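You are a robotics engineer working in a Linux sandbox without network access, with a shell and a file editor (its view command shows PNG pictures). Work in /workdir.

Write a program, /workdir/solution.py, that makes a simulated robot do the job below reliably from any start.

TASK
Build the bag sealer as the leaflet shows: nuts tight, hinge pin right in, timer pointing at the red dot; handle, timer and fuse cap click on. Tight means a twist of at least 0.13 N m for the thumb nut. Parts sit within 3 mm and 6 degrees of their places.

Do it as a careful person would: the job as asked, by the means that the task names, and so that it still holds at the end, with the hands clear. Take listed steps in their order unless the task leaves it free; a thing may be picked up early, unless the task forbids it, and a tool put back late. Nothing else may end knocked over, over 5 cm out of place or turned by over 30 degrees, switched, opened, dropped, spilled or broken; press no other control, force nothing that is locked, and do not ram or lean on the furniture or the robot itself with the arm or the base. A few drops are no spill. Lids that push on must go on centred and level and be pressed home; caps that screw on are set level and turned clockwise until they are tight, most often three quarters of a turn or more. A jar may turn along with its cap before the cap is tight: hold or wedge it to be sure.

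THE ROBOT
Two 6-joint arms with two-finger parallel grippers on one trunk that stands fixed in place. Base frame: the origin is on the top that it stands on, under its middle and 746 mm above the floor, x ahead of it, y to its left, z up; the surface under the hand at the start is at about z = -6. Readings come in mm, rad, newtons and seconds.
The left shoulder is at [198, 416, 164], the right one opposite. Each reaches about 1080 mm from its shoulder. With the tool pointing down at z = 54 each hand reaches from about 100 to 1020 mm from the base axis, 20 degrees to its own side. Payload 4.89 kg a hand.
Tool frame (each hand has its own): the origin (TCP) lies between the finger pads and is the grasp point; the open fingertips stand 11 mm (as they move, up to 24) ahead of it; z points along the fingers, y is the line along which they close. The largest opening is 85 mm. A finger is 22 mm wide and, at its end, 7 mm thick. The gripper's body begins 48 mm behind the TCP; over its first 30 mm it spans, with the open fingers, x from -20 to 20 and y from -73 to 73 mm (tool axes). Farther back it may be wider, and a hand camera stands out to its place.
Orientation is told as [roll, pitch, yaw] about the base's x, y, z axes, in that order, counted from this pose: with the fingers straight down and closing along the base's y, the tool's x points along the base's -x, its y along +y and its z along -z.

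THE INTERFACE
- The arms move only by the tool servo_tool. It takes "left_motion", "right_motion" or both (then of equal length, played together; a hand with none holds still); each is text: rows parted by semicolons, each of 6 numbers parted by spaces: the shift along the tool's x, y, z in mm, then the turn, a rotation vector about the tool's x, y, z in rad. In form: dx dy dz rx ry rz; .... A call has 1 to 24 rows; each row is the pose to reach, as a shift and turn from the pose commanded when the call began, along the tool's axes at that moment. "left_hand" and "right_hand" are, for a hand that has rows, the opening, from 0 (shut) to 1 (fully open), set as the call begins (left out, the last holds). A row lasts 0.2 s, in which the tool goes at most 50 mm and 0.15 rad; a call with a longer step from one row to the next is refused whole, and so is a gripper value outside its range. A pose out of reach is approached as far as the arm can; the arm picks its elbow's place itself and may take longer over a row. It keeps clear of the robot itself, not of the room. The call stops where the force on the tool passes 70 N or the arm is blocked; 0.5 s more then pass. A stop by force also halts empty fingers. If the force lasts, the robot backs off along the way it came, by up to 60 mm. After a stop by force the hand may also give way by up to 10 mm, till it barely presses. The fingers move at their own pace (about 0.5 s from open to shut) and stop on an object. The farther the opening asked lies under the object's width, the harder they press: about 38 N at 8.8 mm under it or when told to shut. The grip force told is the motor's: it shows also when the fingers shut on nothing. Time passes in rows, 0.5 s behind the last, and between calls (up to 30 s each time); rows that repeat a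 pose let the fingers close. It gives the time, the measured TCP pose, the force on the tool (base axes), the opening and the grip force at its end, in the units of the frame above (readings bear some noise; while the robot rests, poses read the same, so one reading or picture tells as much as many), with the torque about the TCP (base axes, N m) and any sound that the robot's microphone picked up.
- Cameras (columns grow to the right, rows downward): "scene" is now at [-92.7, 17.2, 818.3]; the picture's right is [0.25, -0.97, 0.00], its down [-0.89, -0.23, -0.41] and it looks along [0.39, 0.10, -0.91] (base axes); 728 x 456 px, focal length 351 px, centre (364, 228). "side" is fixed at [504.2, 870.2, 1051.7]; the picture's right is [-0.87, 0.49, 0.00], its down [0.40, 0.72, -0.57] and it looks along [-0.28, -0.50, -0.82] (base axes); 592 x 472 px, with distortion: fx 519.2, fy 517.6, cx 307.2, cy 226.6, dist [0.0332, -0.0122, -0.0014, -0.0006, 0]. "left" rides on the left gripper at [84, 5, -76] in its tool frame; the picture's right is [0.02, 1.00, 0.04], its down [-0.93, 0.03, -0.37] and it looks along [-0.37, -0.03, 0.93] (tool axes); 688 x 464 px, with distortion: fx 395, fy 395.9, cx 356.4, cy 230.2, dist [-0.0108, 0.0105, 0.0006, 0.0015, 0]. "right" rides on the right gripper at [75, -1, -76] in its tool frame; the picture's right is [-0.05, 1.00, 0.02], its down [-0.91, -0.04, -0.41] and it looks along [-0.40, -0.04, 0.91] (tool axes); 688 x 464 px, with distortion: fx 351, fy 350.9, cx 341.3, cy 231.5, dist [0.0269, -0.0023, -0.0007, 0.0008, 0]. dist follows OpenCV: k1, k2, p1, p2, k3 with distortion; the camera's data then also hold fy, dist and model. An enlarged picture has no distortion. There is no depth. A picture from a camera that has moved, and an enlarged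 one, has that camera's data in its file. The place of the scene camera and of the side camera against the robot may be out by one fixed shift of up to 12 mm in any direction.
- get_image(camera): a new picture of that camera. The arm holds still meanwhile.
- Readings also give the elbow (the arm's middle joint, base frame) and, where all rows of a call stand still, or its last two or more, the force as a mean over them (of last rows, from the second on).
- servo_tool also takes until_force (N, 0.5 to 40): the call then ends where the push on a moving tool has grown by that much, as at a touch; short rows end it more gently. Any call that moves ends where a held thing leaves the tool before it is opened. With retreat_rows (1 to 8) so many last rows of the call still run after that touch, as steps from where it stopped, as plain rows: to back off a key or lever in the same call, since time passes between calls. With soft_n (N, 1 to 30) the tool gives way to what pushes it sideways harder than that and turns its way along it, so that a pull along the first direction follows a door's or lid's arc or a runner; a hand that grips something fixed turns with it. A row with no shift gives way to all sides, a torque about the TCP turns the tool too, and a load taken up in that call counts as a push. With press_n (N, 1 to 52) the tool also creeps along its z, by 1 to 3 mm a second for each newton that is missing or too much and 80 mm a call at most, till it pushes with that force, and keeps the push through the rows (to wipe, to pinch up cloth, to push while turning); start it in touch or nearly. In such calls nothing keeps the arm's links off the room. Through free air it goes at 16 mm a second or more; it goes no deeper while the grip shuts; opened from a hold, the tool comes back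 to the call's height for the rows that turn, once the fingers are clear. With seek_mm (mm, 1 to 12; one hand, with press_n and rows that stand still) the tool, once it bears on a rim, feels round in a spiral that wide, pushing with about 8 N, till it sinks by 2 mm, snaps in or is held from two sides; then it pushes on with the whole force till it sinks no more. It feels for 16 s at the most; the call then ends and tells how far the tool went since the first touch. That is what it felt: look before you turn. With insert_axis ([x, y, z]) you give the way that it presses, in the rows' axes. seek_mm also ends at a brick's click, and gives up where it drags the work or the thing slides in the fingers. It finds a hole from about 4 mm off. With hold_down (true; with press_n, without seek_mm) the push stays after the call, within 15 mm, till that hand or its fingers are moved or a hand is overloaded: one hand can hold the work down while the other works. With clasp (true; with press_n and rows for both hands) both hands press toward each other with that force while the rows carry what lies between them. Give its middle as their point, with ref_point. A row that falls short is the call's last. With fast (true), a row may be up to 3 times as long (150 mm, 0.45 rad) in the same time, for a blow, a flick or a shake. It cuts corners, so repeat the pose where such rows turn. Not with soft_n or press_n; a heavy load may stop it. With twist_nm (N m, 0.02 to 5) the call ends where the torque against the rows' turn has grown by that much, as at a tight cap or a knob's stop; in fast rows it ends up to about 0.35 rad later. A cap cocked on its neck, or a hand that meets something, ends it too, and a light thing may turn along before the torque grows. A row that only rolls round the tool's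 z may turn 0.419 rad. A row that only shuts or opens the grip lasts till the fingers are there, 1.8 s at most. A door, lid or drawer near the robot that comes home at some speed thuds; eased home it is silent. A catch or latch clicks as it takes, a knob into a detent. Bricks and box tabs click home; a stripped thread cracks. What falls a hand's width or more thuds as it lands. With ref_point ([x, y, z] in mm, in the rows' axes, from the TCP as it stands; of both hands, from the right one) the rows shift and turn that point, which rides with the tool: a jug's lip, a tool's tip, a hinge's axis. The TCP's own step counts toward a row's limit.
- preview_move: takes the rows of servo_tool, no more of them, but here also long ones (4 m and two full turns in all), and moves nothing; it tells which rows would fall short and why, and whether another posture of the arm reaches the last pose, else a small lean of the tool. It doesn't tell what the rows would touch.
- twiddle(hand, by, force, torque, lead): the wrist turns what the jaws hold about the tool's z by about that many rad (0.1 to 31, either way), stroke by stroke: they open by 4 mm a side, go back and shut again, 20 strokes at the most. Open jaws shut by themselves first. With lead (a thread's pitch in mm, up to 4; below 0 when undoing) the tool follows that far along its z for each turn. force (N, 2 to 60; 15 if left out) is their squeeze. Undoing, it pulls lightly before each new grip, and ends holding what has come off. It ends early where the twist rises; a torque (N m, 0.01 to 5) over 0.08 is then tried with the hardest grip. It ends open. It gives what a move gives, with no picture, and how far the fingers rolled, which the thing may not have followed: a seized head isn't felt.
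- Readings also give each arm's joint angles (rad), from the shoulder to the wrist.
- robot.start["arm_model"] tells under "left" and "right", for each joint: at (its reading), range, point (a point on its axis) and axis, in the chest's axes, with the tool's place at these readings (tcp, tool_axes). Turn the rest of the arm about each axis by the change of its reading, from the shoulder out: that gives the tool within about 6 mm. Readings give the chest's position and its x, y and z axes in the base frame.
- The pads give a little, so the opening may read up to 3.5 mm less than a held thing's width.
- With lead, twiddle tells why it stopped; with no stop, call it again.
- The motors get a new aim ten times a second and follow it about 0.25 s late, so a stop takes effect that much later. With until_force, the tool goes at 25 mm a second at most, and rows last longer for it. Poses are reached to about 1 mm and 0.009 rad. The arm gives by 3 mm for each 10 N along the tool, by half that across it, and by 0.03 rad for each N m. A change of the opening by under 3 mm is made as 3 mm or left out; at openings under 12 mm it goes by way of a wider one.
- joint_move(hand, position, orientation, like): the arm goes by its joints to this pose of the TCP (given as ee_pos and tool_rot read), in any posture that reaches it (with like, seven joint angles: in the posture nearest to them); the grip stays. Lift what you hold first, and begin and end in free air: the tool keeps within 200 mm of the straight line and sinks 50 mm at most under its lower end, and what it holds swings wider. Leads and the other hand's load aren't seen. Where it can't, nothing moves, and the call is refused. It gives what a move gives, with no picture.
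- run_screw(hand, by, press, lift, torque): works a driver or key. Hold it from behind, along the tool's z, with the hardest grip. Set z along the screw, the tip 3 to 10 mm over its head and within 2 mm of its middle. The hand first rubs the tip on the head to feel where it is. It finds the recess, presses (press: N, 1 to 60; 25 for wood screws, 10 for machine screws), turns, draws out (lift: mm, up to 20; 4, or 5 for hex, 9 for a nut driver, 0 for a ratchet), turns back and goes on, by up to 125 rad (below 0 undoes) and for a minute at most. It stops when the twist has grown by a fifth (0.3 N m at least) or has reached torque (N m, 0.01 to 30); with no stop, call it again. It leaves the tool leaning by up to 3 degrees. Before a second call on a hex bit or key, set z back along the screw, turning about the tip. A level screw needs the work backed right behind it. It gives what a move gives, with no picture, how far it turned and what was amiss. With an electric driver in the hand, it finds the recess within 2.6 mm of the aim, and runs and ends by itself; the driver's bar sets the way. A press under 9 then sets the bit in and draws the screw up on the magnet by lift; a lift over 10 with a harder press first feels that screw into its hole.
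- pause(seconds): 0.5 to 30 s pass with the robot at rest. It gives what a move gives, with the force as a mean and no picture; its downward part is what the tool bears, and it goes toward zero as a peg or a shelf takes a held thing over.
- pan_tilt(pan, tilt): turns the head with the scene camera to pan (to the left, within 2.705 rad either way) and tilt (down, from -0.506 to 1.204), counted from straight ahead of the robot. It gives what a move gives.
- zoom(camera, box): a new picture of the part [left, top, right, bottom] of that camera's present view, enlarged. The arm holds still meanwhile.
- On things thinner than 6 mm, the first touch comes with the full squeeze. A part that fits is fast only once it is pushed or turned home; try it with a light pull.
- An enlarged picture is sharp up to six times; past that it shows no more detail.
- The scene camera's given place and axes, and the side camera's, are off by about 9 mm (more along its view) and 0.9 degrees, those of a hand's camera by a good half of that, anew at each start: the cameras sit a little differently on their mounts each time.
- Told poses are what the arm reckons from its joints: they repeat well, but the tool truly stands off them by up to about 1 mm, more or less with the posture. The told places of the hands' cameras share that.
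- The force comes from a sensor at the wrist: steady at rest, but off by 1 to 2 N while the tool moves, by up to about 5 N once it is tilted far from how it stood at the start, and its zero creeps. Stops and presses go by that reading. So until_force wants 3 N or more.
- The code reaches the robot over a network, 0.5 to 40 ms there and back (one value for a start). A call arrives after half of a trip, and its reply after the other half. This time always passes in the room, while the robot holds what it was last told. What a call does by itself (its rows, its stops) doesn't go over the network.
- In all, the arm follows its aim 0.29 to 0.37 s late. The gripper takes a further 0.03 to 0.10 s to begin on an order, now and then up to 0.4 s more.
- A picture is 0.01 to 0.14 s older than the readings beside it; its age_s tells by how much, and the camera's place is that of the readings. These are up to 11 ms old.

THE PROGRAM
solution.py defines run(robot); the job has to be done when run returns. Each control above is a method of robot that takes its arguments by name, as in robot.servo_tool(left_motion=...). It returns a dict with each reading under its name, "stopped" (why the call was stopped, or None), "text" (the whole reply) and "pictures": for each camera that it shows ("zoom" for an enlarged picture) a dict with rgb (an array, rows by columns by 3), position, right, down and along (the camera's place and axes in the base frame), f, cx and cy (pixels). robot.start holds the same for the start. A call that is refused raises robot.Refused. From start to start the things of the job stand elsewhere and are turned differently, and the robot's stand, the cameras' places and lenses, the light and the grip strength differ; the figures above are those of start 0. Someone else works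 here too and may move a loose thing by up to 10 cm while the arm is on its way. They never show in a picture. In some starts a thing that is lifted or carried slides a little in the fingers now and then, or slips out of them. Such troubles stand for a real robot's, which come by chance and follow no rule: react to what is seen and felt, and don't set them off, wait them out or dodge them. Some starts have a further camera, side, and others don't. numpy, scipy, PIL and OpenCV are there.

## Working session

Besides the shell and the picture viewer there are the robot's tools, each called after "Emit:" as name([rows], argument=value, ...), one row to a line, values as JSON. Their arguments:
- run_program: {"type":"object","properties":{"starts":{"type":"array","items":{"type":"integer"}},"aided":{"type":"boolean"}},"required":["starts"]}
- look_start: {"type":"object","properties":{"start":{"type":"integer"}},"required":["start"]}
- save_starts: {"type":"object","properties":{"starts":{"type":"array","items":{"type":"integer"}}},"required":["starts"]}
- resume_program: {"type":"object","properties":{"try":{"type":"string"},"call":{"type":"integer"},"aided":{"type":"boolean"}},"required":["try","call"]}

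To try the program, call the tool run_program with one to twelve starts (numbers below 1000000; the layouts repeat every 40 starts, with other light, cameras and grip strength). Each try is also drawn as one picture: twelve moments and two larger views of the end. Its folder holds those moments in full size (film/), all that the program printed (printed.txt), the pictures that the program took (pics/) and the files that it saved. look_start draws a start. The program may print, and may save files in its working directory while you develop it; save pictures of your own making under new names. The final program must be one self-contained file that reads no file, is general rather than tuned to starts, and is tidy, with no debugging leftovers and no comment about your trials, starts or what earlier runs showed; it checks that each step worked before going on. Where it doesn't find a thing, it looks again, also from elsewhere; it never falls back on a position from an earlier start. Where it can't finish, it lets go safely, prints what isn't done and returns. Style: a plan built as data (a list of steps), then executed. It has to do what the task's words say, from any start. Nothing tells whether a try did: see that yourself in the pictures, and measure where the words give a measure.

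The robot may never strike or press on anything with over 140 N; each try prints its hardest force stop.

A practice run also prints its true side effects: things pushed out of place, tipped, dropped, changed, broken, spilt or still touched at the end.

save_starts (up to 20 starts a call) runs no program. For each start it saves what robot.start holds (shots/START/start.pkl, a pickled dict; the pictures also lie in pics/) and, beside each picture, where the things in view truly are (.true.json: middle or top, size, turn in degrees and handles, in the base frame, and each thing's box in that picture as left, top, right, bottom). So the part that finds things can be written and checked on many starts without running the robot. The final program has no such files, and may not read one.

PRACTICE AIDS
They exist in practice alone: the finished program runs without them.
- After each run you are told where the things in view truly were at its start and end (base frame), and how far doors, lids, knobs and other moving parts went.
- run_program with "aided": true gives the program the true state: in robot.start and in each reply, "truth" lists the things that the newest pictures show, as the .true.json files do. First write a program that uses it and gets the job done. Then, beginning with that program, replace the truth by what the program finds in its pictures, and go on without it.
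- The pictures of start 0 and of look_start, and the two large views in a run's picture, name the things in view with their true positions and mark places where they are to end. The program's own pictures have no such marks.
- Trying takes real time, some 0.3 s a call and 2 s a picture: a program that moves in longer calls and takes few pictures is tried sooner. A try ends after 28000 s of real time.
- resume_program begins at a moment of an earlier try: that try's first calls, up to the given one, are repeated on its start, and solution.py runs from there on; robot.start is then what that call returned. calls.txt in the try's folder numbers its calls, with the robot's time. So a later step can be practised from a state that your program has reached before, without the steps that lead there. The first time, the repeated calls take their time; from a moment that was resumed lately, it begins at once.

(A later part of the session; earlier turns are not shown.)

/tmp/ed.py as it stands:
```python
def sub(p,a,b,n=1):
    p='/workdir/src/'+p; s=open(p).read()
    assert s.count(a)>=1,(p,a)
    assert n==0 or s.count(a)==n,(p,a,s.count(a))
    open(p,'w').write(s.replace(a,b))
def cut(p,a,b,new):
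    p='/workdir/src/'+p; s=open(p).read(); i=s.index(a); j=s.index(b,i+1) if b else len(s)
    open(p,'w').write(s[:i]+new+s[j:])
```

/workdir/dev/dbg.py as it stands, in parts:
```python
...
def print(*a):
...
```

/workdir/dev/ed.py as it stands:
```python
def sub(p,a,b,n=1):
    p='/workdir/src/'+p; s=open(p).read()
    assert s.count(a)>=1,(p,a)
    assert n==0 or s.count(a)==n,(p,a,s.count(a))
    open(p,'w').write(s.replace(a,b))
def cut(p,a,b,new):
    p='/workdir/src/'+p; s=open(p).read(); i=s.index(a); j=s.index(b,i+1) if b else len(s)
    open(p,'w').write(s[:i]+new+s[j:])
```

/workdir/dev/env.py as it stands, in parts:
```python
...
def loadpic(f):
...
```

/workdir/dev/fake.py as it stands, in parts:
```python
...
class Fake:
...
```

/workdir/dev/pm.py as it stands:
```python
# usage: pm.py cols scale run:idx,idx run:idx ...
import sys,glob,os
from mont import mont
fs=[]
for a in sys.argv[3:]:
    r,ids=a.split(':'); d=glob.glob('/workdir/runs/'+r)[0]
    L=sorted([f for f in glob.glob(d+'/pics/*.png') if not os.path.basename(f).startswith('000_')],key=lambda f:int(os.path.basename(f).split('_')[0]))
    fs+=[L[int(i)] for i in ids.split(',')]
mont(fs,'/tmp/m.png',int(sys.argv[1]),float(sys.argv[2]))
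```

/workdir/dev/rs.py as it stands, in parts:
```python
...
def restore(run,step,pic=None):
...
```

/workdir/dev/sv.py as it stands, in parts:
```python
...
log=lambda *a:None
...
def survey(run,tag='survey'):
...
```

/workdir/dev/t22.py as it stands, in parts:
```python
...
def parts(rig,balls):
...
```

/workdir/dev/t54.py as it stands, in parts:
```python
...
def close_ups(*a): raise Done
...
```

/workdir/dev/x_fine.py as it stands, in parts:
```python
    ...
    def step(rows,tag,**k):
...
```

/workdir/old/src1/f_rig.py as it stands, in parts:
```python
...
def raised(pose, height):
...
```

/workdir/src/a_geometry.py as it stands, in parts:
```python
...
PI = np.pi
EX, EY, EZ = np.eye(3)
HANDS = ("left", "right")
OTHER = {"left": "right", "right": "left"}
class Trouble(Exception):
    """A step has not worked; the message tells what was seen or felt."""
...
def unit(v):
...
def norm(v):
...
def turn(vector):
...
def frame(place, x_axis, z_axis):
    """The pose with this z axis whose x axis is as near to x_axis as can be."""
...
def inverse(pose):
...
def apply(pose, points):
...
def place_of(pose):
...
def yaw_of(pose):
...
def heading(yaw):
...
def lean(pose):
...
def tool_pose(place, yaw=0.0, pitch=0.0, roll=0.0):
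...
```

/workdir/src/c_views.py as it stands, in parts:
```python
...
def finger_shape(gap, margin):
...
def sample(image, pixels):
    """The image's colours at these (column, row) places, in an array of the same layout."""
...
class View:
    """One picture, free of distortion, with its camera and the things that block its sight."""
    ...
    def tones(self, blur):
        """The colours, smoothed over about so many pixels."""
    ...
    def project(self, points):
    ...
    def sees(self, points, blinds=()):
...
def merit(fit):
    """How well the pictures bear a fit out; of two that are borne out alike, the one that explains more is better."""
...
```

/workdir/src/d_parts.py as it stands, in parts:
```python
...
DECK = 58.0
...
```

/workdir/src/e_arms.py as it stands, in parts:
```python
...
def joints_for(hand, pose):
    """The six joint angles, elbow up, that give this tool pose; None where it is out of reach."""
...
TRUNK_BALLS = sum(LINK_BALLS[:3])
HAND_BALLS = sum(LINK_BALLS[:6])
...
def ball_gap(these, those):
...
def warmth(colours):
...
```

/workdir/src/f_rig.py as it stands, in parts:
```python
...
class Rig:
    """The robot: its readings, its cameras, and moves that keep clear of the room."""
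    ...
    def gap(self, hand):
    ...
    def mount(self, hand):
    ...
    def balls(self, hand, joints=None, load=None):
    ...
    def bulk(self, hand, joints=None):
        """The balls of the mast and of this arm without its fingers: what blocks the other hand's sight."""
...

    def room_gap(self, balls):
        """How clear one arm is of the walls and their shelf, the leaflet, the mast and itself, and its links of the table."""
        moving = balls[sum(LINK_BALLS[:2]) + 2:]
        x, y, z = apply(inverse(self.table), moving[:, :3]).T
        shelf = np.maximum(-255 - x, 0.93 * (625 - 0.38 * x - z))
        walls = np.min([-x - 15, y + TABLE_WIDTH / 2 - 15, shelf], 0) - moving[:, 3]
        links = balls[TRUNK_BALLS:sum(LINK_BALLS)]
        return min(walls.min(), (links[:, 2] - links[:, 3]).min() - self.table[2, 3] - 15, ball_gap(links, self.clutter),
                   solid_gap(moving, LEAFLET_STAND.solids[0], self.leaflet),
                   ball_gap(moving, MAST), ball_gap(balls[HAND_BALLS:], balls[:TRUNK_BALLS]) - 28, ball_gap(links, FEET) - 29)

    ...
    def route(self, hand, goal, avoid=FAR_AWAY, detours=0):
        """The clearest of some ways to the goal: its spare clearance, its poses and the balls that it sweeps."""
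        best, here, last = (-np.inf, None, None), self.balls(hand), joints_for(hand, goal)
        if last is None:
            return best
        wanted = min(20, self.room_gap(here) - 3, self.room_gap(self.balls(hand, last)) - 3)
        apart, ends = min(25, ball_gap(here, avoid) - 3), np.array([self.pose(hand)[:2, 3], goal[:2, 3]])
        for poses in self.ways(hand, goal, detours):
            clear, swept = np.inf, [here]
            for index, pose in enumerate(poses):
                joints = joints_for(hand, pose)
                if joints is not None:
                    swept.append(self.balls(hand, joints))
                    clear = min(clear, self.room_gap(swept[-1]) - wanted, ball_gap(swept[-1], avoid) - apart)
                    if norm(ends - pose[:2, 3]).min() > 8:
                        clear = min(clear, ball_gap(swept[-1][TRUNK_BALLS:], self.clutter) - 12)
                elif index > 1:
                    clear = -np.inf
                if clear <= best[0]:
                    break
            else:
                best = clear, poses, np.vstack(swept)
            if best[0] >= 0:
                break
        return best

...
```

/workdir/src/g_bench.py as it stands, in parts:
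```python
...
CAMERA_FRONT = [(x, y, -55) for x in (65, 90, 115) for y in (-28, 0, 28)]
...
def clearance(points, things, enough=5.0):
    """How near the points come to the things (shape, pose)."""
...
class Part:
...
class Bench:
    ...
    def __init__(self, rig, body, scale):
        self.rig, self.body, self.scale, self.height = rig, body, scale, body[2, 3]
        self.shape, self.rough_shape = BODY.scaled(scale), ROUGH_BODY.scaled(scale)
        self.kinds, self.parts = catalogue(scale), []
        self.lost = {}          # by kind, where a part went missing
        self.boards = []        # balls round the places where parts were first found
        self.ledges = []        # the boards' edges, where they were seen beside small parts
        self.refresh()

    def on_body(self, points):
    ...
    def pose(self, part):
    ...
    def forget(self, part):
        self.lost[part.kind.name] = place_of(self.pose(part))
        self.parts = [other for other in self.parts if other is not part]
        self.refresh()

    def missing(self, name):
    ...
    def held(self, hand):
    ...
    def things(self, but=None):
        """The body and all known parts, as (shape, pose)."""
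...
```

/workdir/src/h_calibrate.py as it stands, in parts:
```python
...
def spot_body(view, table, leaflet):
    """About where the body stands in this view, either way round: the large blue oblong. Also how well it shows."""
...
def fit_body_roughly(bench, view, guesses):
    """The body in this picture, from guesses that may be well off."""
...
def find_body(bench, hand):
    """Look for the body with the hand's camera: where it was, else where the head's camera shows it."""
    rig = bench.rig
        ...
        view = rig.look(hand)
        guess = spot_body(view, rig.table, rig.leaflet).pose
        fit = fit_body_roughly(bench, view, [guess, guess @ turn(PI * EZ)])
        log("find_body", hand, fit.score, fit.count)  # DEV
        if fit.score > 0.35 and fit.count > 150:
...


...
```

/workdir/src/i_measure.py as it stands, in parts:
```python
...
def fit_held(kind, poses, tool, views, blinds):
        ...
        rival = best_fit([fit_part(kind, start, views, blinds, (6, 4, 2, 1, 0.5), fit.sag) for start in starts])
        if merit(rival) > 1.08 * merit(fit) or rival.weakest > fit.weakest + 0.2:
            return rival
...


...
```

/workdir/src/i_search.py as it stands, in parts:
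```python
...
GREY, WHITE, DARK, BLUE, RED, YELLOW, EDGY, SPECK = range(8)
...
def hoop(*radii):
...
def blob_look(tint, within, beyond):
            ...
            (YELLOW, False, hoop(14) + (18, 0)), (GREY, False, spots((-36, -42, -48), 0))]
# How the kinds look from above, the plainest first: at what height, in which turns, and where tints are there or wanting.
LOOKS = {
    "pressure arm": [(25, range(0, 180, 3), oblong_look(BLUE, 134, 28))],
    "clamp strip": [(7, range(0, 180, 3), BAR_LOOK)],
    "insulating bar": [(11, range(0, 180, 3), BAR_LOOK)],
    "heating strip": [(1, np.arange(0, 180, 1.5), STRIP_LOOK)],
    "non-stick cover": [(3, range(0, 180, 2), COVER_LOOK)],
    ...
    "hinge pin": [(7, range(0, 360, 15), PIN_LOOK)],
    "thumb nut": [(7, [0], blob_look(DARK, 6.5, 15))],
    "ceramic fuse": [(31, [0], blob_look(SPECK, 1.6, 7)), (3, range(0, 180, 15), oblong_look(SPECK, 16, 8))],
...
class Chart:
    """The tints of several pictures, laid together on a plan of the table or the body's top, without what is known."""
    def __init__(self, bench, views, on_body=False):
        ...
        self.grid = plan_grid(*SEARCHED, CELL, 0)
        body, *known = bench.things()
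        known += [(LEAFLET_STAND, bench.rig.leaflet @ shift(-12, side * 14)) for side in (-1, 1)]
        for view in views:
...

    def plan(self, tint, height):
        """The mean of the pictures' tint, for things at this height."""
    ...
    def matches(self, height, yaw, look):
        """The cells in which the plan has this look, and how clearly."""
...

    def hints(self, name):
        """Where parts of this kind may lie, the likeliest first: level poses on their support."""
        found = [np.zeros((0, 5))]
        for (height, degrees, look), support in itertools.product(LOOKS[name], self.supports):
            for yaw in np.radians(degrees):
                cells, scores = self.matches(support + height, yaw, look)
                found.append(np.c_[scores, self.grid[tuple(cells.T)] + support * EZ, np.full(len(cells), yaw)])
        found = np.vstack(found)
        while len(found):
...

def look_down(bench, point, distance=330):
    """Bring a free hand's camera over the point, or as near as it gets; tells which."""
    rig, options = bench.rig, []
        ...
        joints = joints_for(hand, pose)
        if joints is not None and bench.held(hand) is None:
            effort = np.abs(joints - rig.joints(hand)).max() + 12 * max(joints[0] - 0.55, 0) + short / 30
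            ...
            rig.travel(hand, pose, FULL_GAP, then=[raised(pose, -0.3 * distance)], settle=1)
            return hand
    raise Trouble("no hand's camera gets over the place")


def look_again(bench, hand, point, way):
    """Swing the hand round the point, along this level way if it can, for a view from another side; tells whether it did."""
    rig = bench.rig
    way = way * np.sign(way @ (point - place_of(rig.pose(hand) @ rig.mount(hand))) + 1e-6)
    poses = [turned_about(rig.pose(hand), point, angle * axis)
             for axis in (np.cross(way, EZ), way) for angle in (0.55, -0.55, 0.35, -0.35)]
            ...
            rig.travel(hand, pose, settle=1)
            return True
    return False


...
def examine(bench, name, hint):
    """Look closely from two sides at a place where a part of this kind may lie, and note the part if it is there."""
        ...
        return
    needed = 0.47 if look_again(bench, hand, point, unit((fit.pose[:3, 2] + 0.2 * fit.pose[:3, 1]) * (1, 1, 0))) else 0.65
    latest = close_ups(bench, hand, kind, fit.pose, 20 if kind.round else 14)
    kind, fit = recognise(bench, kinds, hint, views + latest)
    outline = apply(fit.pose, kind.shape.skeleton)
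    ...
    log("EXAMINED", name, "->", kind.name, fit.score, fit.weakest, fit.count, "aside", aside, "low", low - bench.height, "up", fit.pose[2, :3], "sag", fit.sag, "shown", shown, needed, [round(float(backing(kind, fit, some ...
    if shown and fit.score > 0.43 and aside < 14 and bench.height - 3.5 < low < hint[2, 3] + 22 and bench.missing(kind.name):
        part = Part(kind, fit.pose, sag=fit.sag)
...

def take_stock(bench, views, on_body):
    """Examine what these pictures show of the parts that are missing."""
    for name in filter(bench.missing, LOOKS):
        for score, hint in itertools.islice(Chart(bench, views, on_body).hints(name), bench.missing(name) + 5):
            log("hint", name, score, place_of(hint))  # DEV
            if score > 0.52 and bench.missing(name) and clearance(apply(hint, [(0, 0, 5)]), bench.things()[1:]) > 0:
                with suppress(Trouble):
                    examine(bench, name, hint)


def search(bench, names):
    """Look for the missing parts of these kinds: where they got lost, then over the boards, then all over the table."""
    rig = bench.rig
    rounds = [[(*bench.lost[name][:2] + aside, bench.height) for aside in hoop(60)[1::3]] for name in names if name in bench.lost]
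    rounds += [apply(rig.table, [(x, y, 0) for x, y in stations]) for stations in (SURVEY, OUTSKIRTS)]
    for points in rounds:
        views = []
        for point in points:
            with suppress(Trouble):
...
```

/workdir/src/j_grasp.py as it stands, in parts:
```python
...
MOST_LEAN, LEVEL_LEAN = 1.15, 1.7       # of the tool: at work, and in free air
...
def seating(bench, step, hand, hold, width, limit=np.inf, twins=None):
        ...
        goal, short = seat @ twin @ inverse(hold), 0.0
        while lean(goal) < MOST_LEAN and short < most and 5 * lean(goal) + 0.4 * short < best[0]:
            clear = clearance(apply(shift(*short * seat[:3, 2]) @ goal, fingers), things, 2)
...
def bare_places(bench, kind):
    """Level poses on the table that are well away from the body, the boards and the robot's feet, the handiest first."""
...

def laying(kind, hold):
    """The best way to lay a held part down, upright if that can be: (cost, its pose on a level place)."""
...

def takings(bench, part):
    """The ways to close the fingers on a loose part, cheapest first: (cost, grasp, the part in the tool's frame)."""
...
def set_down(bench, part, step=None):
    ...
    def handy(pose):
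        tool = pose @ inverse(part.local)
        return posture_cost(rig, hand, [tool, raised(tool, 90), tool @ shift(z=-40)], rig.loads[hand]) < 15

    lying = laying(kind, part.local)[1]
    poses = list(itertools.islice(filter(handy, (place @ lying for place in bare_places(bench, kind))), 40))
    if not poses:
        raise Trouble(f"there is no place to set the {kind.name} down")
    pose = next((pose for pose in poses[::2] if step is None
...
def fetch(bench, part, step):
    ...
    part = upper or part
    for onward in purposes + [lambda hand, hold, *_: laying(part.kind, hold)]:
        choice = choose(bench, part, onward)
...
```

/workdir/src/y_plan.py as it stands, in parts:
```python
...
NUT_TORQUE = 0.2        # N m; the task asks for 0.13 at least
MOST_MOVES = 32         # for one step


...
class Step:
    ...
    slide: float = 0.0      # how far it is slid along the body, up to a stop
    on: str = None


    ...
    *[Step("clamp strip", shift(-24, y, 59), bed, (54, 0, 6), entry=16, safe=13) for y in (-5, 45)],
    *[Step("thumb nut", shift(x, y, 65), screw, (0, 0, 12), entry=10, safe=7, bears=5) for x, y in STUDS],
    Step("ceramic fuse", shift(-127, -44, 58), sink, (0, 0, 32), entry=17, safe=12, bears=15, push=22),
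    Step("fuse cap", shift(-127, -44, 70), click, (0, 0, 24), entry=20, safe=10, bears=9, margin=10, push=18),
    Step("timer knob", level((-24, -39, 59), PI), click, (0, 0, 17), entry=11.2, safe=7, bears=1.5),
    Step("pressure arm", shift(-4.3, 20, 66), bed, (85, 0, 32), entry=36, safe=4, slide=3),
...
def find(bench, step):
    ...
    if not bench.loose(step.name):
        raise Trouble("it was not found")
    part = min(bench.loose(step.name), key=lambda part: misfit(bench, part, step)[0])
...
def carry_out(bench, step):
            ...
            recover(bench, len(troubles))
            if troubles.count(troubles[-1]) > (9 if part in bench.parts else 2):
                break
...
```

```bash
cd /workdir/dev; cat > t58.py <<'E'
exec(open('/workdir/dev/sv.py').read())
m,b,V=survey('022_start457'); V=[v for v in V if 'zoom' not in v.meta['file']]; R=[]
for W in (V[:12],V[12:26]):
    C=Chart(b,W); c=np.rint((apply(inverse(b.rig.table),np.array([156,375.,0]))-C.grid[0,0])[:2]/2).astype(int)
    R+=[cv2.resize(255*C.plan(t,15)[c[0]-30:c[0]+45,c[1]-45:c[1]+30],None,fx=4,fy=4,interpolation=0) for t in (DARK,)]
cv2.imwrite('/tmp/m.png',np.hstack(R))
E
python3 t58.py
```

```text
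[ WARN:0@5.873] global loadsave.cpp:1063 imwrite_ Unsupported depth image for selected encoder is fallbacked to CV_8U.
```

View /tmp/m.png

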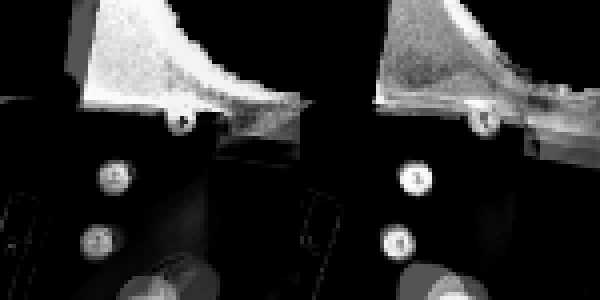

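```bash
cd /workdir/dev; python3 - <<'E'
import sys; sys.path.insert(0,'/workdir/dev')
from ed import *
sub('i_search.py','# How the kinds look from above','''BULGE_LOOK = [(DARK, True, hoop(6.5)), (DARK, False, np.array([11.5 * heading(yaw)[:2] for yaw in np.linspace(-1.25, 1.25, 9)]))]
# How the kinds look from above''')
sub('i_search.py','(7, [0], blob_look(DARK, 6.5, 15))],','(7, [0], blob_look(DARK, 6.5, 15)), (7, range(0, 360, 20), BULGE_LOOK)],')
sub('i_search.py','''    def hints(self, name):
        """Where parts of this kind may lie, the likeliest first: level poses on their support."""
        found = [np.zeros((0, 5))]
        for (height, degrees, look), support in itertools.product(LOOKS[name], self.supports):
            for yaw in np.radians(degrees):
                cells, scores = self.matches(support + height, yaw, look)
                found.append(np.c_[scores, self.grid[tuple(cells.T)] + support * EZ, np.full(len(cells), yaw)])
''','''    def hints(self, name, height, degrees, look):
        """Where parts of this kind may lie by one of their looks, the likeliest first: level poses on their support."""
        found = [np.zeros((0, 5))]
        for support, yaw in itertools.product(self.supports, np.radians(degrees)):
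            cells, scores = self.matches(support + height, yaw, look)
            found.append(np.c_[scores, self.grid[tuple(cells.T)] + support * EZ, np.full(len(cells), yaw)])
''')
sub('i_search.py','''        body, *known = bench.things()
''','''        body = bench.shape, bench.body
        known = [(part.kind.shape, bench.pose(part)) for part in bench.parts if part.kind.round or part.carrier != "body"]
''')
cut('i_search.py','def take_stock','def search','''def take_stock(bench, views, on_body):
    """Examine what these pictures show of the parts that are missing, but for places that were examined twice in vain."""
    def fresh(hint):
        vain = sum(other == name and norm((place - place_of(hint))[:2]) < 9 for other, place in bench.examined)
        return vain < 2 and clearance(apply(hint, [(0, 0, 5)]), bench.things()[1:]) > 0

    for name, look in ((name, look) for name, looks in LOOKS.items() for look in looks if bench.missing(name)):
        hints = (hint for score, hint in Chart(bench, views, on_body).hints(name, *look) if score > 0.52 and fresh(hint))
        for hint in itertools.islice(hints, bench.missing(name) + 5):
            log("hint", name, place_of(hint))  # DEV
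            bench.examined.append((name, place_of(hint)))
            with suppress(Trouble):
                examine(bench, name, hint)
            if not bench.missing(name):
                break


''')
sub('i_search.py','''    if shown and fit.score > 0.43 and aside < 14 and''','''    new = all(norm(apply(bench.pose(part), part.kind.shape.middle) - apply(fit.pose, kind.shape.middle)) > 5
              for part in bench.parts if part.kind in kinds)
    if shown and new and fit.score > 0.43 and aside < 14 and''')
sub('g_bench.py','''        self.boards = [] ''','''        self.examined = []      # kinds and the places where they were looked for closely since then
        self.boards = [] ''')
sub('g_bench.py','''        self.lost[part.kind.name] = place_of(self.pose(part))
''','''        self.lost[part.kind.name], self.examined = place_of(self.pose(part)), []
''')
E
cat > t57.py <<'E'
exec(open('/workdir/dev/rs.py').read())
m,b,V=survey('022_start457'); V=[v for v in V if 'zoom' not in v.meta['file']]
for n,l,c,s in m['snaps'][0]['parts']: b.parts.append(Part(b.kinds[n],l))
for W in (V[:12],V[12:26]):
    print(''.join(('*' if norm((156,375)-h[:2,3])<9 else ' ')+f'{s:.2f}'[2:] for s,h in itertools.islice(Chart(b,W).hints('thumb nut',*LOOKS['thumb nut'][1]),12)))
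m,b,V=survey('022_start446','thumb nut'); V=[v for v in V if 'zoom' not in v.meta['file'] and v.meta['call']>705]
for n,l,c,s in m['snaps'][8]['parts']:
    if not(n=='thumb nut' and c=='table'): b.parts.append(Part(b.kinds[n],l,c))
for W in (V[:3],V[3:15]):
  for L in LOOKS['thumb nut']:
    print(''.join(('*' if norm((444,-75)-h[:2,3])<9 else ' ')+f'{s:.2f}'[2:]+f'/{h[2,3]:.0f}' for s,h in itertools.islice(Chart(b,W,True).hints('thumb nut',*L),8)))
print(b.height+DECK*b.scale)
E
python3 t57.py; f=../runs/022_start446/log.txt; grep -B8 "^EXAMINED thumb nut -> thumb nut 0.782" $f | cut -c1-170 | tail -9
```

```text
 94 92*90 87 86 84 82 82 82 82 81 81
 98 97 96 95*85 84 84 82 82 82 81 80
 92/55*76/55 59/48 58/55 58/48 55/55 55/48 52/48
 95/55*80/55 72/55 71/55 70/48 67/48 66/55 65/48
*92/55 88/48 85/48 73/55 73/48 71/48 70/48 68/55
 93/55*89/55 86/48 82/48 80/48 79/55 79/55 77/48
48.024382508674734
  rivals [('thum', 0.4, 0.02, 126), ('thum', 0.4, 0.02, 126), ('thum', -0.0, 0.02, 126), ('thum', 0.0, 0.02, 126), ('thum', 0.0, 0.02, 128)]
EXAMINED thumb nut -> thumb nut 0.02 0.014 126 aside
   #1011 t=1823.2 servo l n=8 p=[538.6,262.2,277.0] r=[0.002,0.005,1.934] F=[0.3,-1.3,0.6] T=[0.19,0.04,0.01] gap=85.3/0.0 
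   #1012 t=1824.8 servo hand=85.0 r n=5 p=[433.4,-84.7,200.0] r=[0.001,0.349,-3.14] F=[0.1,-0.2,0.1] T=[0.02,0.02,0.04] gap=85.3/0.0 
   pic 466 right [275, 179, 418, 275]
  rivals [('thum', 0.0, 0.78, 127), ('thum', -0.0, 0.78, 127), ('thum', 0.0, 0.78, 127), ('thum', -1.0, 0.45, 124)]
   pic 467 right [276, 183, 428, 285]
  rivals [('thum', -0.0, 0.78, 254), ('thum', 0.0, 0.78, 254), ('thum', -0.0, 0.78, 254), ('thum', -0.0, 0.78, 254)]
EXAMINED thumb nut -> thumb nut 0.782 0.134 254 aside 3.144 low 82.915 up [-1.  0.  0.] sag 0.0 shown True 0.65 [0.79, 0.79]
```

```bash
cd /workdir/dev; python3 - <<'E'
import sys; sys.path.insert(0,'/workdir/dev')
from ed import *
sub('i_search.py','''def look_down(bench, point, distance=330):
    """Bring a free hand's camera over the point, or as near as it gets; tells which."""''','''def look_down(bench, point, distance=330, unlike=EZ):
    """Bring a free hand's camera over the point, or as near as it gets, but not to look along unlike; tells which."""''')
sub('i_search.py','if joints is not None and bench.held(hand) is None:','if joints is not None and bench.held(hand) is None and (pose @ rig.mount(hand))[:3, 2] @ unlike < 0.93:')
sub('i_search.py','''"""Swing the hand round the point, along this level way if it can, for a view from another side; tells whether it did."""
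    rig = bench.rig
    way = way * np.sign(way @ (point - place_of(rig.pose(hand) @ rig.mount(hand))) + 1e-6)
''','''"""Get a view from another side, best by a swing round the point along this level way; tells which hand has it, if any."""
    rig = bench.rig
    ray = unit(point - place_of(rig.pose(hand) @ rig.mount(hand)))
    way = way * np.sign(way @ ray + 1e-6)
''')
sub('i_search.py','''            return True
    return False
''','''            return hand
    with suppress(Trouble):
        return look_down(bench, point, 280, ray)
''')
sub('i_search.py','''    needed = 0.47 if look_again(bench, hand, point, unit((fit.pose[:3, 2] + 0.2 * fit.pose[:3, 1]) * (1, 1, 0))) else 0.65
    latest = close_ups(bench, hand, kind, fit.pose, 20 if kind.round else 14)
''','''    second = look_again(bench, hand, point, unit((fit.pose[:3, 2] + 0.2 * fit.pose[:3, 1]) * (1, 1, 0)))
    latest, needed = close_ups(bench, second or hand, kind, fit.pose, 20 if kind.round else 14), 0.47 if second else 0.65
''')
E
python3 pm.py 3 0.5 022_start448:371,372,377; sed -n '/^def spot_body/,/^def easy/p' ../src/h_calibrate.py; sed -n '/^def set_up/,$p' ../src/h_calibrate.py
```

```text
def spot_body(view, table, leaflet):
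    """About where the body stands in this view, either way round: the large blue oblong. Also how well it shows."""
    step, z = 6.0, table[2, 3] + 42
    grid = apply(table, plan_grid((-TABLE_DEPTH, 0), (-TABLE_WIDTH / 2, TABLE_WIDTH / 2), step, 42))
    seen = view.sees(grid, [(LEAFLET_STAND, leaflet)])
    if not seen.any():
        return Fit(table)
    cold = -warmth(sample(view.tones(2), view.project(grid)))
    blue = (np.clip((cold - 0.4 * max(np.percentile(cold[seen], 99), 0.3)) * 6, -1, 1) * seen).astype(np.float32)
    cells = plan_grid((-180, 181), (-180, 181), step, 0)
    best = Fit(table)
    for yaw in np.radians(np.arange(0, 180, 4)):
        x, y = np.abs(cells @ heading(yaw)), np.abs(cells @ heading(yaw + PI / 2))
        inner, outer = (x < 146) & (y < 62), (x < 170) & (y < 86)
        score = cv2.filter2D(blue, -1, (1.4 * inner - 0.4 * outer) / inner.sum(), borderType=cv2.BORDER_CONSTANT)
        cell = np.unravel_index(score.argmax(), score.shape)
        if score[cell] > best.score:
            best = Fit(level((*grid[cell][:2], table[2, 3]), yaw + yaw_of(table)), float(score[cell]))
    return best


def easy_view(rig, hand, point, distance, yaw, pitch):
def set_up(rig):
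    """Find the body and its size, and bring both hand cameras and both arms into agreement on it."""
    bench = Bench(rig, spot_body(rig.scene, rig.table, rig.leaflet).pose, USUAL_SCALE)
    (body, scale), (left_body, left_scale) = calibrate(bench, "right"), calibrate(bench, "left")
    bench = Bench(rig, raised(body, DECK * (scale - left_scale) / 2), (scale + left_scale) / 2)
    left_body = raised(left_body, DECK * (left_scale - bench.scale))
    if norm(offset(left_body, bench.body) * (1, 1, 1, 150, 150, 150)) < 3:
        rig.lenses["left"].base = bench.body @ inverse(left_body)
        rig.aims["left"] = rig.lenses["left"].base @ rig.aims["left"]
    else:
        bench.body = left_body
    align_room(bench)
    rig.table[2, 3] = bench.height
    bench.refresh()
    return bench
```

View /tmp/m.png

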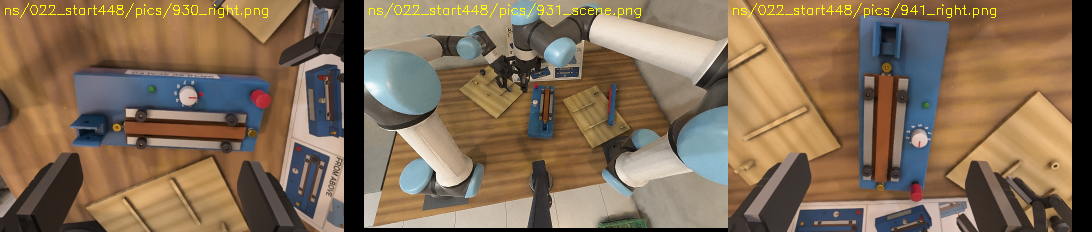

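```bash
cd /workdir/dev; cat > t59.py <<'E'
exec(open('/workdir/dev/rs.py').read())
for pic in (371,373,377):
    m,b,rig=restore('022_start448',12,pic); h='right'
    v=View(loadpic(m['meta'][pic]['file']),rig.lenses[h],[(finger_shape(rig.gap(k),0.8),rig.pose(k)) for k in HANDS],np.vstack([rig.bulk(OTHER[h]),rig.balls(h)[:TRUNK_BALLS]]))
    g=spot_body(v,rig.table,rig.leaflet); f=fit_body_roughly(b,v,[b.body])
    print(v.sees(apply(b.body,b.shape.skeleton)).mean(),g.score,place_of(g.pose),place_of(b.body),f.score,f.count,place_of(rig.leaflet),yaw_of(rig.leaflet))
    print(-warmth(sample(v.tones(2),v.project(b.on_body([(x,-50,58) for x in (-90,0,60,120)])))))
m,b,rig=restore('022_start448',10,312)
rig.now=dict(rig.now); P=tool_pose((207.2,416.2,61.2),-0.014,0.784,0); rig.now['left_ee_pos']=place_of(P); rig.now['left_joint angles']=np.insert(joints_for('left',P),2,0)
c,poses,sw=rig.route('left',tool_pose((407.3,114.2,53.5),1.573,0.78,0)); print(c,[round(p[2,3]) for p in poses], (sw[:,2]-sw[:,3]).reshape(len(poses)+1,-1)[:,HAND_BALLS:].min(1).round(),b.height)
E
python3 t59.py
```

```text
1.0 0.08119402825832367 [386.12 171.16  -0.8 ] [352.88 -51.26  -0.92] 0.5793794165594748 645 [547.03 -81.38  -0.8 ] -0.017453292519943306
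[0.72 0.69 0.35 0.1 ]
1.0 0.08046647161245346 [ 389.  -255.    -0.8] [352.88 -51.26  -0.92] 0.6365909189719634 686 [547.03 -81.38  -0.8 ] -0.017453292519943306
[0.69 0.66 0.49 0.47]
1.0 0.15491044521331787 [152.13  -5.12  -0.8 ] [352.88 -51.26  -0.92] 0.6816779088335629 672 [547.03 -81.38  -0.8 ] -0.017453292519943306
[0.71 0.73 0.59 0.39]
1.1309665226430923 [95, 129, 118, 109, 100, 93, 88, 84, 81, 80, 81, 83, 87, 93, 100, 108, 118, 129, 91, 54] [ 39.  73. 107.  95.  85.  76.  68.  63.  59.  57.  56.  57.  59.  63.  68.  76.  84.  95. 107.  69.  31.] -0.6617509416479695
```

```bash
cd /workdir/dev; python3 - <<'E'
import sys; sys.path.insert(0,'/workdir/dev')
from ed import *
sub('f_rig.py','''                        clear = min(clear, ball_gap(swept[-1][TRUNK_BALLS:], self.clutter) - 12)
''','''                        balls = swept[-1][TRUNK_BALLS:]
                        clear = min(clear, ball_gap(balls, self.clutter) - 12, self.floor_gap(balls) - 30)
''')
sub('f_rig.py','''    def room_gap(self, balls):''','''    def floor_gap(self, balls):
        return (balls[:, 2] - balls[:, 3]).min() - self.table[2, 3]

    def room_gap(self, balls):''')
sub('f_rig.py','(links[:, 2] - links[:, 3]).min() - self.table[2, 3] - 15','self.floor_gap(links) - 15')
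sub('h_calibrate.py','0.4 * max(np.percentile(cold[seen], 99), 0.3)','0.4 * np.clip(np.percentile(cold[seen], 99), 0.3, 0.7)')
sub('h_calibrate.py','''        guess = spot_body(view, rig.table, rig.leaflet).pose
        fit = fit_body_roughly(bench, view, [guess, guess @ turn(PI * EZ)])
''','''        guesses = bench.body, spot_body(view, rig.table, rig.leaflet).pose
        fit = fit_body_roughly(bench, view, [guess @ turn(yaw * EZ) for guess in guesses for yaw in (0, PI)])
''')
sub('i_measure.py','if merit(rival) > 1.08 * merit(fit) or rival.weakest > fit.weakest + 0.2:','if rival.count > fit.count / 2 and (merit(rival) > 1.08 * merit(fit) or rival.weakest > fit.weakest + 0.2):')
sub('y_plan.py','''    on: str = None
''','''    lean: float = MOST_LEAN     # of the tool that sets it in
    on: str = None
''')
sub('y_plan.py','entry=10, safe=7, bears=5)','entry=10, safe=7, bears=5, lean=0.6)')
sub('y_plan.py','entry=11.2, safe=7, bears=1.5)','entry=11.2, safe=7, bears=1.5, lean=0.6)')
sub('j_grasp.py','while lean(goal) < MOST_LEAN and short < most','while lean(goal) < step.lean and short < most')
sub('y_plan.py','''        raise Trouble("it was not found")''','''        raise Trouble(NOT_FOUND)''')
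sub('y_plan.py','''MOST_MOVES = 32         # for one step
''','''MOST_MOVES = 40         # for one step
NOT_FOUND = "it was not found"
''')
sub('y_plan.py','if troubles.count(troubles[-1]) > (9 if part in bench.parts else 2):','if troubles.count(troubles[-1]) > 9 or troubles.count(NOT_FOUND) > 2:')
E
cat > t60.py <<'E'
exec(open('/workdir/dev/sv.py').read())
import json
out=[]
for s in range(40):
    try: rig=Rig(Fake(s))
    except Exception as e: continue
    T=json.load(open(glob.glob(f'/workdir/shots/{s}/pics/*scene.true.json')[0])); T=T if isinstance(T,list) else T['things']
    t=[x for x in T if x['name']=='sealer body']
    g=spot_body(rig.scene,rig.table,rig.leaflet)
    if t: out.append(f"{norm(np.array(t[0]['centre'])[:2]-g.pose[:2,3]):.0f}/{g.score:.1f}")
print(*out)
E
python3 t60.py; V=1 timeout 500 python3 -u t32.py 0 1 011_start6 011_start5 2>&1 | grep -v "^[0-9]* choice [^t]" | cut -c1-170
```

```text
17/0.9 14/1.1 9/1.1 6/1.1 15/1.0 11/1.0 14/1.1 4/1.0 22/1.0 15/1.1 9/1.1 10/1.1 27/1.0 16/1.0 14/1.1 14/1.1 18/0.9 24/1.1 17/1.1 24/0.9 23/0.9 23/1.1 14/1.0 12/1.0 13/0.9 6/1.0 11/0.9 8/1.1 7/1.0 1/1.0 10/0.9 22/1.1 22/1.1 11/1.0 2/1.1 14/1.1 14/1.0 23/1.0 9/1.1 24/1.1
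10 choice thumb nut 4.2756502618193295 left 26 (array([0. , 0. , 1.5]), array([ 0.,  0., -1.]))
12 choice thumb nut 11.104426928700782 left 26 (array([-0. , -0. ,  4.5]), array([ 0.25,  0.07, -0.97]))
14 choice thumb nut 11.446538947717631 left 26 (array([0. , 0. , 4.5]), array([ 0.18, -0.18, -0.97]))
15 choice thumb nut 500.0 None 0 None
16 choice thumb nut 500.0 None 0 None
17 choice thumb nut 45.7620296585614 left 26 (array([ 1.84,  0.  , 13.5 ]), array([0.87, 0.  , 0.5 ]))
17 handing None
19 handing down [ 438.8  -226.68   -1.17] [ 0.5  -0.87  0.  ]
20 choice thumb nut 500.0 None 0 None
22 choice thumb nut 500.0 None 0 None
22 choice thumb nut 16.64863666403212 right 26 (array([ 1.84,  0.  , -1.5 ]), array([ 0.87,  0.  , -0.5 ]))
22 handing None
thumb nut: there is no place to set the thumb nut down
23 handing None
thumb nut: there is no place to set the thumb nut down
23 handing None
thumb nut: there is no place to set the thumb nut down
thumb nut: there is no place to set the thumb nut down
thumb nut: there is no place to set the thumb nut down
thumb nut: there is no place to set the thumb nut down
thumb nut: there is no place to set the thumb nut down
thumb nut: there is no place to set the thumb nut down
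thumb nut: there is no place to set the thumb nut down
thumb nut: there is no place to set the thumb nut down
ceramic fuse: there is no place to set the thumb nut down
ceramic fuse: there is no place to set the thumb nut down
ceramic fuse: there is no place to set the thumb nut down
ceramic fuse: there is no place to set the thumb nut down
ceramic fuse: there is no place to set the thumb nut down
ceramic fuse: there is no place to set the thumb nut down
ceramic fuse: there is no place to set the thumb nut down
ceramic fuse: there is no place to set the thumb nut down
ceramic fuse: there is no place to set the thumb nut down
ceramic fuse: there is no place to set the thumb nut down
fuse cap: there is no place to set the thumb nut down
fuse cap: there is no place to set the thumb nut down
fuse cap: there is no place to set the thumb nut down
fuse cap: there is no place to set the thumb nut down
fuse cap: there is no place to set the thumb nut down
fuse cap: there is no place to set the thumb nut down
fuse cap: there is no place to set the thumb nut down
fuse cap: there is no place to set the thumb nut down
fuse cap: there is no place to set the thumb nut down
fuse cap: there is no place to set the thumb nut down
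timer knob: there is no place to set the thumb nut down
timer knob: there is no place to set the thumb nut down
timer knob: there is no place to set the thumb nut down
timer knob: there is no place to set the thumb nut down
timer knob: there is no place to set the thumb nut down
timer knob: there is no place to set the thumb nut down
timer knob: there is no place to set the thumb nut down
timer knob: there is no place to set the thumb nut down
timer knob: there is no place to set the thumb nut down
timer knob: there is no place to set the thumb nut down
pressure arm: there is no place to set the thumb nut down
pressure arm: there is no place to set the thumb nut down
pressure arm: there is no place to set the thumb nut down
pressure arm: there is no place to set the thumb nut down
pressure arm: there is no place to set the thumb nut down
pressure arm: there is no place to set the thumb nut down
pressure arm: there is no place to set the thumb nut down
pressure arm: there is no place to set the thumb nut down
pressure arm: there is no place to set the thumb nut down
pressure arm: there is no place to set the thumb nut down
hinge pin: there is no place to set the thumb nut down
hinge pin: there is no place to set the thumb nut down
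hinge pin: there is no place to set the thumb nut down
hinge pin: there is no place to set the thumb nut down
hinge pin: there is no place to set the thumb nut down
hinge pin: there is no place to set the thumb nut down
hinge pin: there is no place to set the thumb nut down
hinge pin: there is no place to set the thumb nut down
hinge pin: there is no place to set the thumb nut down
hinge pin: there is no place to set the thumb nut down
arm handle: there is no place to set the thumb nut down
arm handle: there is no place to set the thumb nut down
arm handle: there is no place to set the thumb nut down
arm handle: there is no place to set the thumb nut down
arm handle: there is no place to set the thumb nut down
arm handle: there is no place to set the thumb nut down
arm handle: there is no place to set the thumb nut down
arm handle: there is no place to set the thumb nut down
arm handle: there is no place to set the thumb nut down
arm handle: there is no place to set the thumb nut down
011_start6 ok:0/21 ok:1/43 ok:1/60 ok:1/38 ok:1/29 ok:1/32 ok:2/26 ok:2/27 FAIL:13/86 FAIL:5/33 FAIL:5/31 FAIL:5/33 FAIL:5/38 FAIL:5/39 FAIL:5/39
68 choice thumb nut 12.071258961321737 left 26 (array([-0. ,  0. ,  4.5]), array([ 0.18, -0.18, -0.97]))
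70 choice thumb nut 6.443977665156199 left 26 (array([0. , 0. , 1.5]), array([ 0.,  0., -1.]))
72 choice thumb nut 23.174543165382296 left 26 (array([ 2.  , -3.46,  7.5 ]), array([ 0.25, -0.43, -0.87]))
74 choice thumb nut 3.6443361272397947 left 26 (array([0. , 0. , 1.5]), array([ 0.,  0., -1.]))
82 choice timer knob 22.075010457592146 right 34 (array([0. , 0. , 4.5]), array([-0.26,  0.  , -0.97]))
011_start5 ok:1/29 ok:1/24 ok:1/46 ok:1/25 ok:1/22 ok:2/27 ok:1/32 ok:3/52 ok:1/31 ok:2/32 ok:1/39 ok:5/50 ok:2/39 ok:2/52 ok:1/41
```

```bash
cd /workdir/dev; python3 - <<'E'
import sys; sys.path.insert(0,'/workdir/dev')
from ed import *
sub('f_rig.py','self.floor_gap(links) - 15','self.floor_gap(links[:-2]) - 15')
cut('j_grasp.py','def laying(','def takings','''def layings(kind, hold):
    """The ways to lay a held part down, best upright if it stands well: (cost, its pose on a level place)."""
    side, (width, _, height) = unit(-hold[2, :3] * (kind.round, 1, 0) + 1e-6 * EY), np.ptp(kind.shape.corners, axis=0)
    upright, ways = 80 * (height > 3 * width), []
    for cost, up in ((upright, EZ), (25, side), (upright if kind.twins[-1][2, 2] < 0 else 70, -EZ)):
        pose = inverse(frame(kind.shape.middle, np.roll(up, 1) if kind.round else EX, up))
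        pose = raised(pose, -apply(pose, kind.shape.corners)[:, 2].min())
        tool = pose @ inverse(hold)
        if lean(tool) < MOST_LEAN and apply(tool, CAMERA_FRONT)[:, 2].min() > -6:
            ways.append((cost + 5 * lean(tool), pose))
    return sorted(ways, key=lambda way: way[0]) or [(np.inf, pose)]


''')
sub('j_grasp.py','''    lying = laying(kind, part.local)[1]
    poses = list(itertools.islice(filter(handy, (place @ lying for place in bare_places(bench, kind))), 40))
    if not poses:
''','''    for (_, lying), most in itertools.product(layings(kind, part.local), (15, 40)):
        poses = list(itertools.islice(filter(handy, (place @ lying for place in bare_places(bench, kind))), 40))
        if poses:
            break
    else:
''')
sub('j_grasp.py','rig.loads[hand]) < 15','rig.loads[hand]) < most')
sub('j_grasp.py','laying(part.kind, hold)]','layings(part.kind, hold)[0]]')
E
V=1 timeout 560 python3 -u t32.py 0 1 011_start6 011_start11 011_start28 2>&1 | grep -v "^[0-9]* choice .*0.,  0., -1.\]\|500.0\|None" | uniq | sed 's/array//g' | cut -c1-170 | head -40
```

```text
12 choice thumb nut 11.104426928700782 left 26 (([-0. , -0. ,  4.5]), ([ 0.25,  0.07, -0.97]))
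14 choice thumb nut 11.446538947717631 left 26 (([0. , 0. , 4.5]), ([ 0.18, -0.18, -0.97]))
16 choice thumb nut 24.895429518670085 left 26 (([ 1.84,  0.  , 13.5 ]), ([0.87, 0.  , 0.5 ]))
18 handing down [167.17 -32.31   2.11] [ 0.  0. -1.]
18 choice thumb nut 21.73714714899472 right 26 (([ 0. ,  0. , 10.5]), ([-0., -0.,  1.]))
23 choice fuse cap 5.884364851941628 left 29 (([0., 0., 6.]), ([-0.26,  0.  , -0.97]))
27 choice timer knob 23.232033493154145 right 34 (([0. , 0. , 4.5]), ([ 0.26, -0.  , -0.97]))
30 choice hinge pin 4.587966320207254 left 23 (([ 5. ,  0. , 49.5]), ([ 1.,  0., -0.]))
37 choice arm handle 46.14081493915255 left 44 (([ 0.31,  4.99, 21.  ]), ([0.05, 0.86, 0.5 ]))
43 handing down [ 455.52 -223.94    7.92] [-0.87 -0.5   0.  ]
47 choice arm handle 20.53280550033661 left 44 (([ 0.31,  4.99, 12.  ]), ([ 0.05,  0.86, -0.5 ]))
011_start6 ok:0/21 ok:1/43 ok:1/60 ok:1/38 ok:1/29 ok:1/32 ok:2/26 ok:2/27 ok:5/70 ok:3/36 ok:2/35 ok:4/54 ok:1/35 ok:3/58 ok:17/90
62 choice thumb nut 12.079957954407362 left 25 (([0. , 0. , 4.5]), ([ 0.13, -0.22, -0.97]))
65 choice thumb nut 11.286542404602276 left 25 (([ 0. , -0. ,  4.5]), ([-0.07,  0.25, -0.97]))
72 choice pressure arm 21.09483647484402 right 39 (([-30.79,  -7.21,  14.79]), ([ 0., -1.,  0.]))
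72 handing (([395.47,  -0.  , 155.47]), 1.570799699562704, np.float64(18.484612303525743))
76 choice hinge pin 6.12390098590813 left 22 (([ 5. , -0. , 46.5]), ([ 1., -0., -0.]))
011_start11 ok:1/31 ok:1/34 ok:1/59 ok:1/21 ok:1/30 ok:1/32 ok:2/28 ok:1/27 ok:2/33 ok:3/32 ok:1/37 ok:1/32 ok:4/61 ok:3/62 ok:1/50
91 choice thumb nut 10.746822459731488 left 25 (([0. , 0. , 4.5]), ([-0.26,  0.  , -0.97]))
92 choice thumb nut 11.903779288904218 left 25 (([ 0. , -0. ,  4.5]), ([-0.18,  0.18, -0.97]))
100 choice fuse cap 47.38479860067997 left 28 (([ 0.61,  0.  , 21.  ]), ([0.71, 0.  , 0.71]))
104 handing down [100.44 144.92   2.35] [-0.5   0.87  0.  ]
107 choice fuse cap 49.09846010324631 right 28 (([2.89, 0.  , 7.5 ]), ([ 0.87,  0.  , -0.5 ]))
110 choice timer knob 9.395251253088656 left 33 (([0. , 0. , 4.5]), ([-0.13,  0.22, -0.97]))
115 choice hinge pin 6.116578703353932 left 22 (([ 5. ,  0. , 46.5]), ([ 1.,  0., -0.]))
011_start28 ok:1/34 ok:1/42 ok:1/50 ok:1/25 ok:1/27 ok:1/34 ok:2/32 ok:2/29 ok:1/32 ok:3/33 ok:12/91 ok:4/60 ok:2/31 ok:2/50 ok:1/41
```

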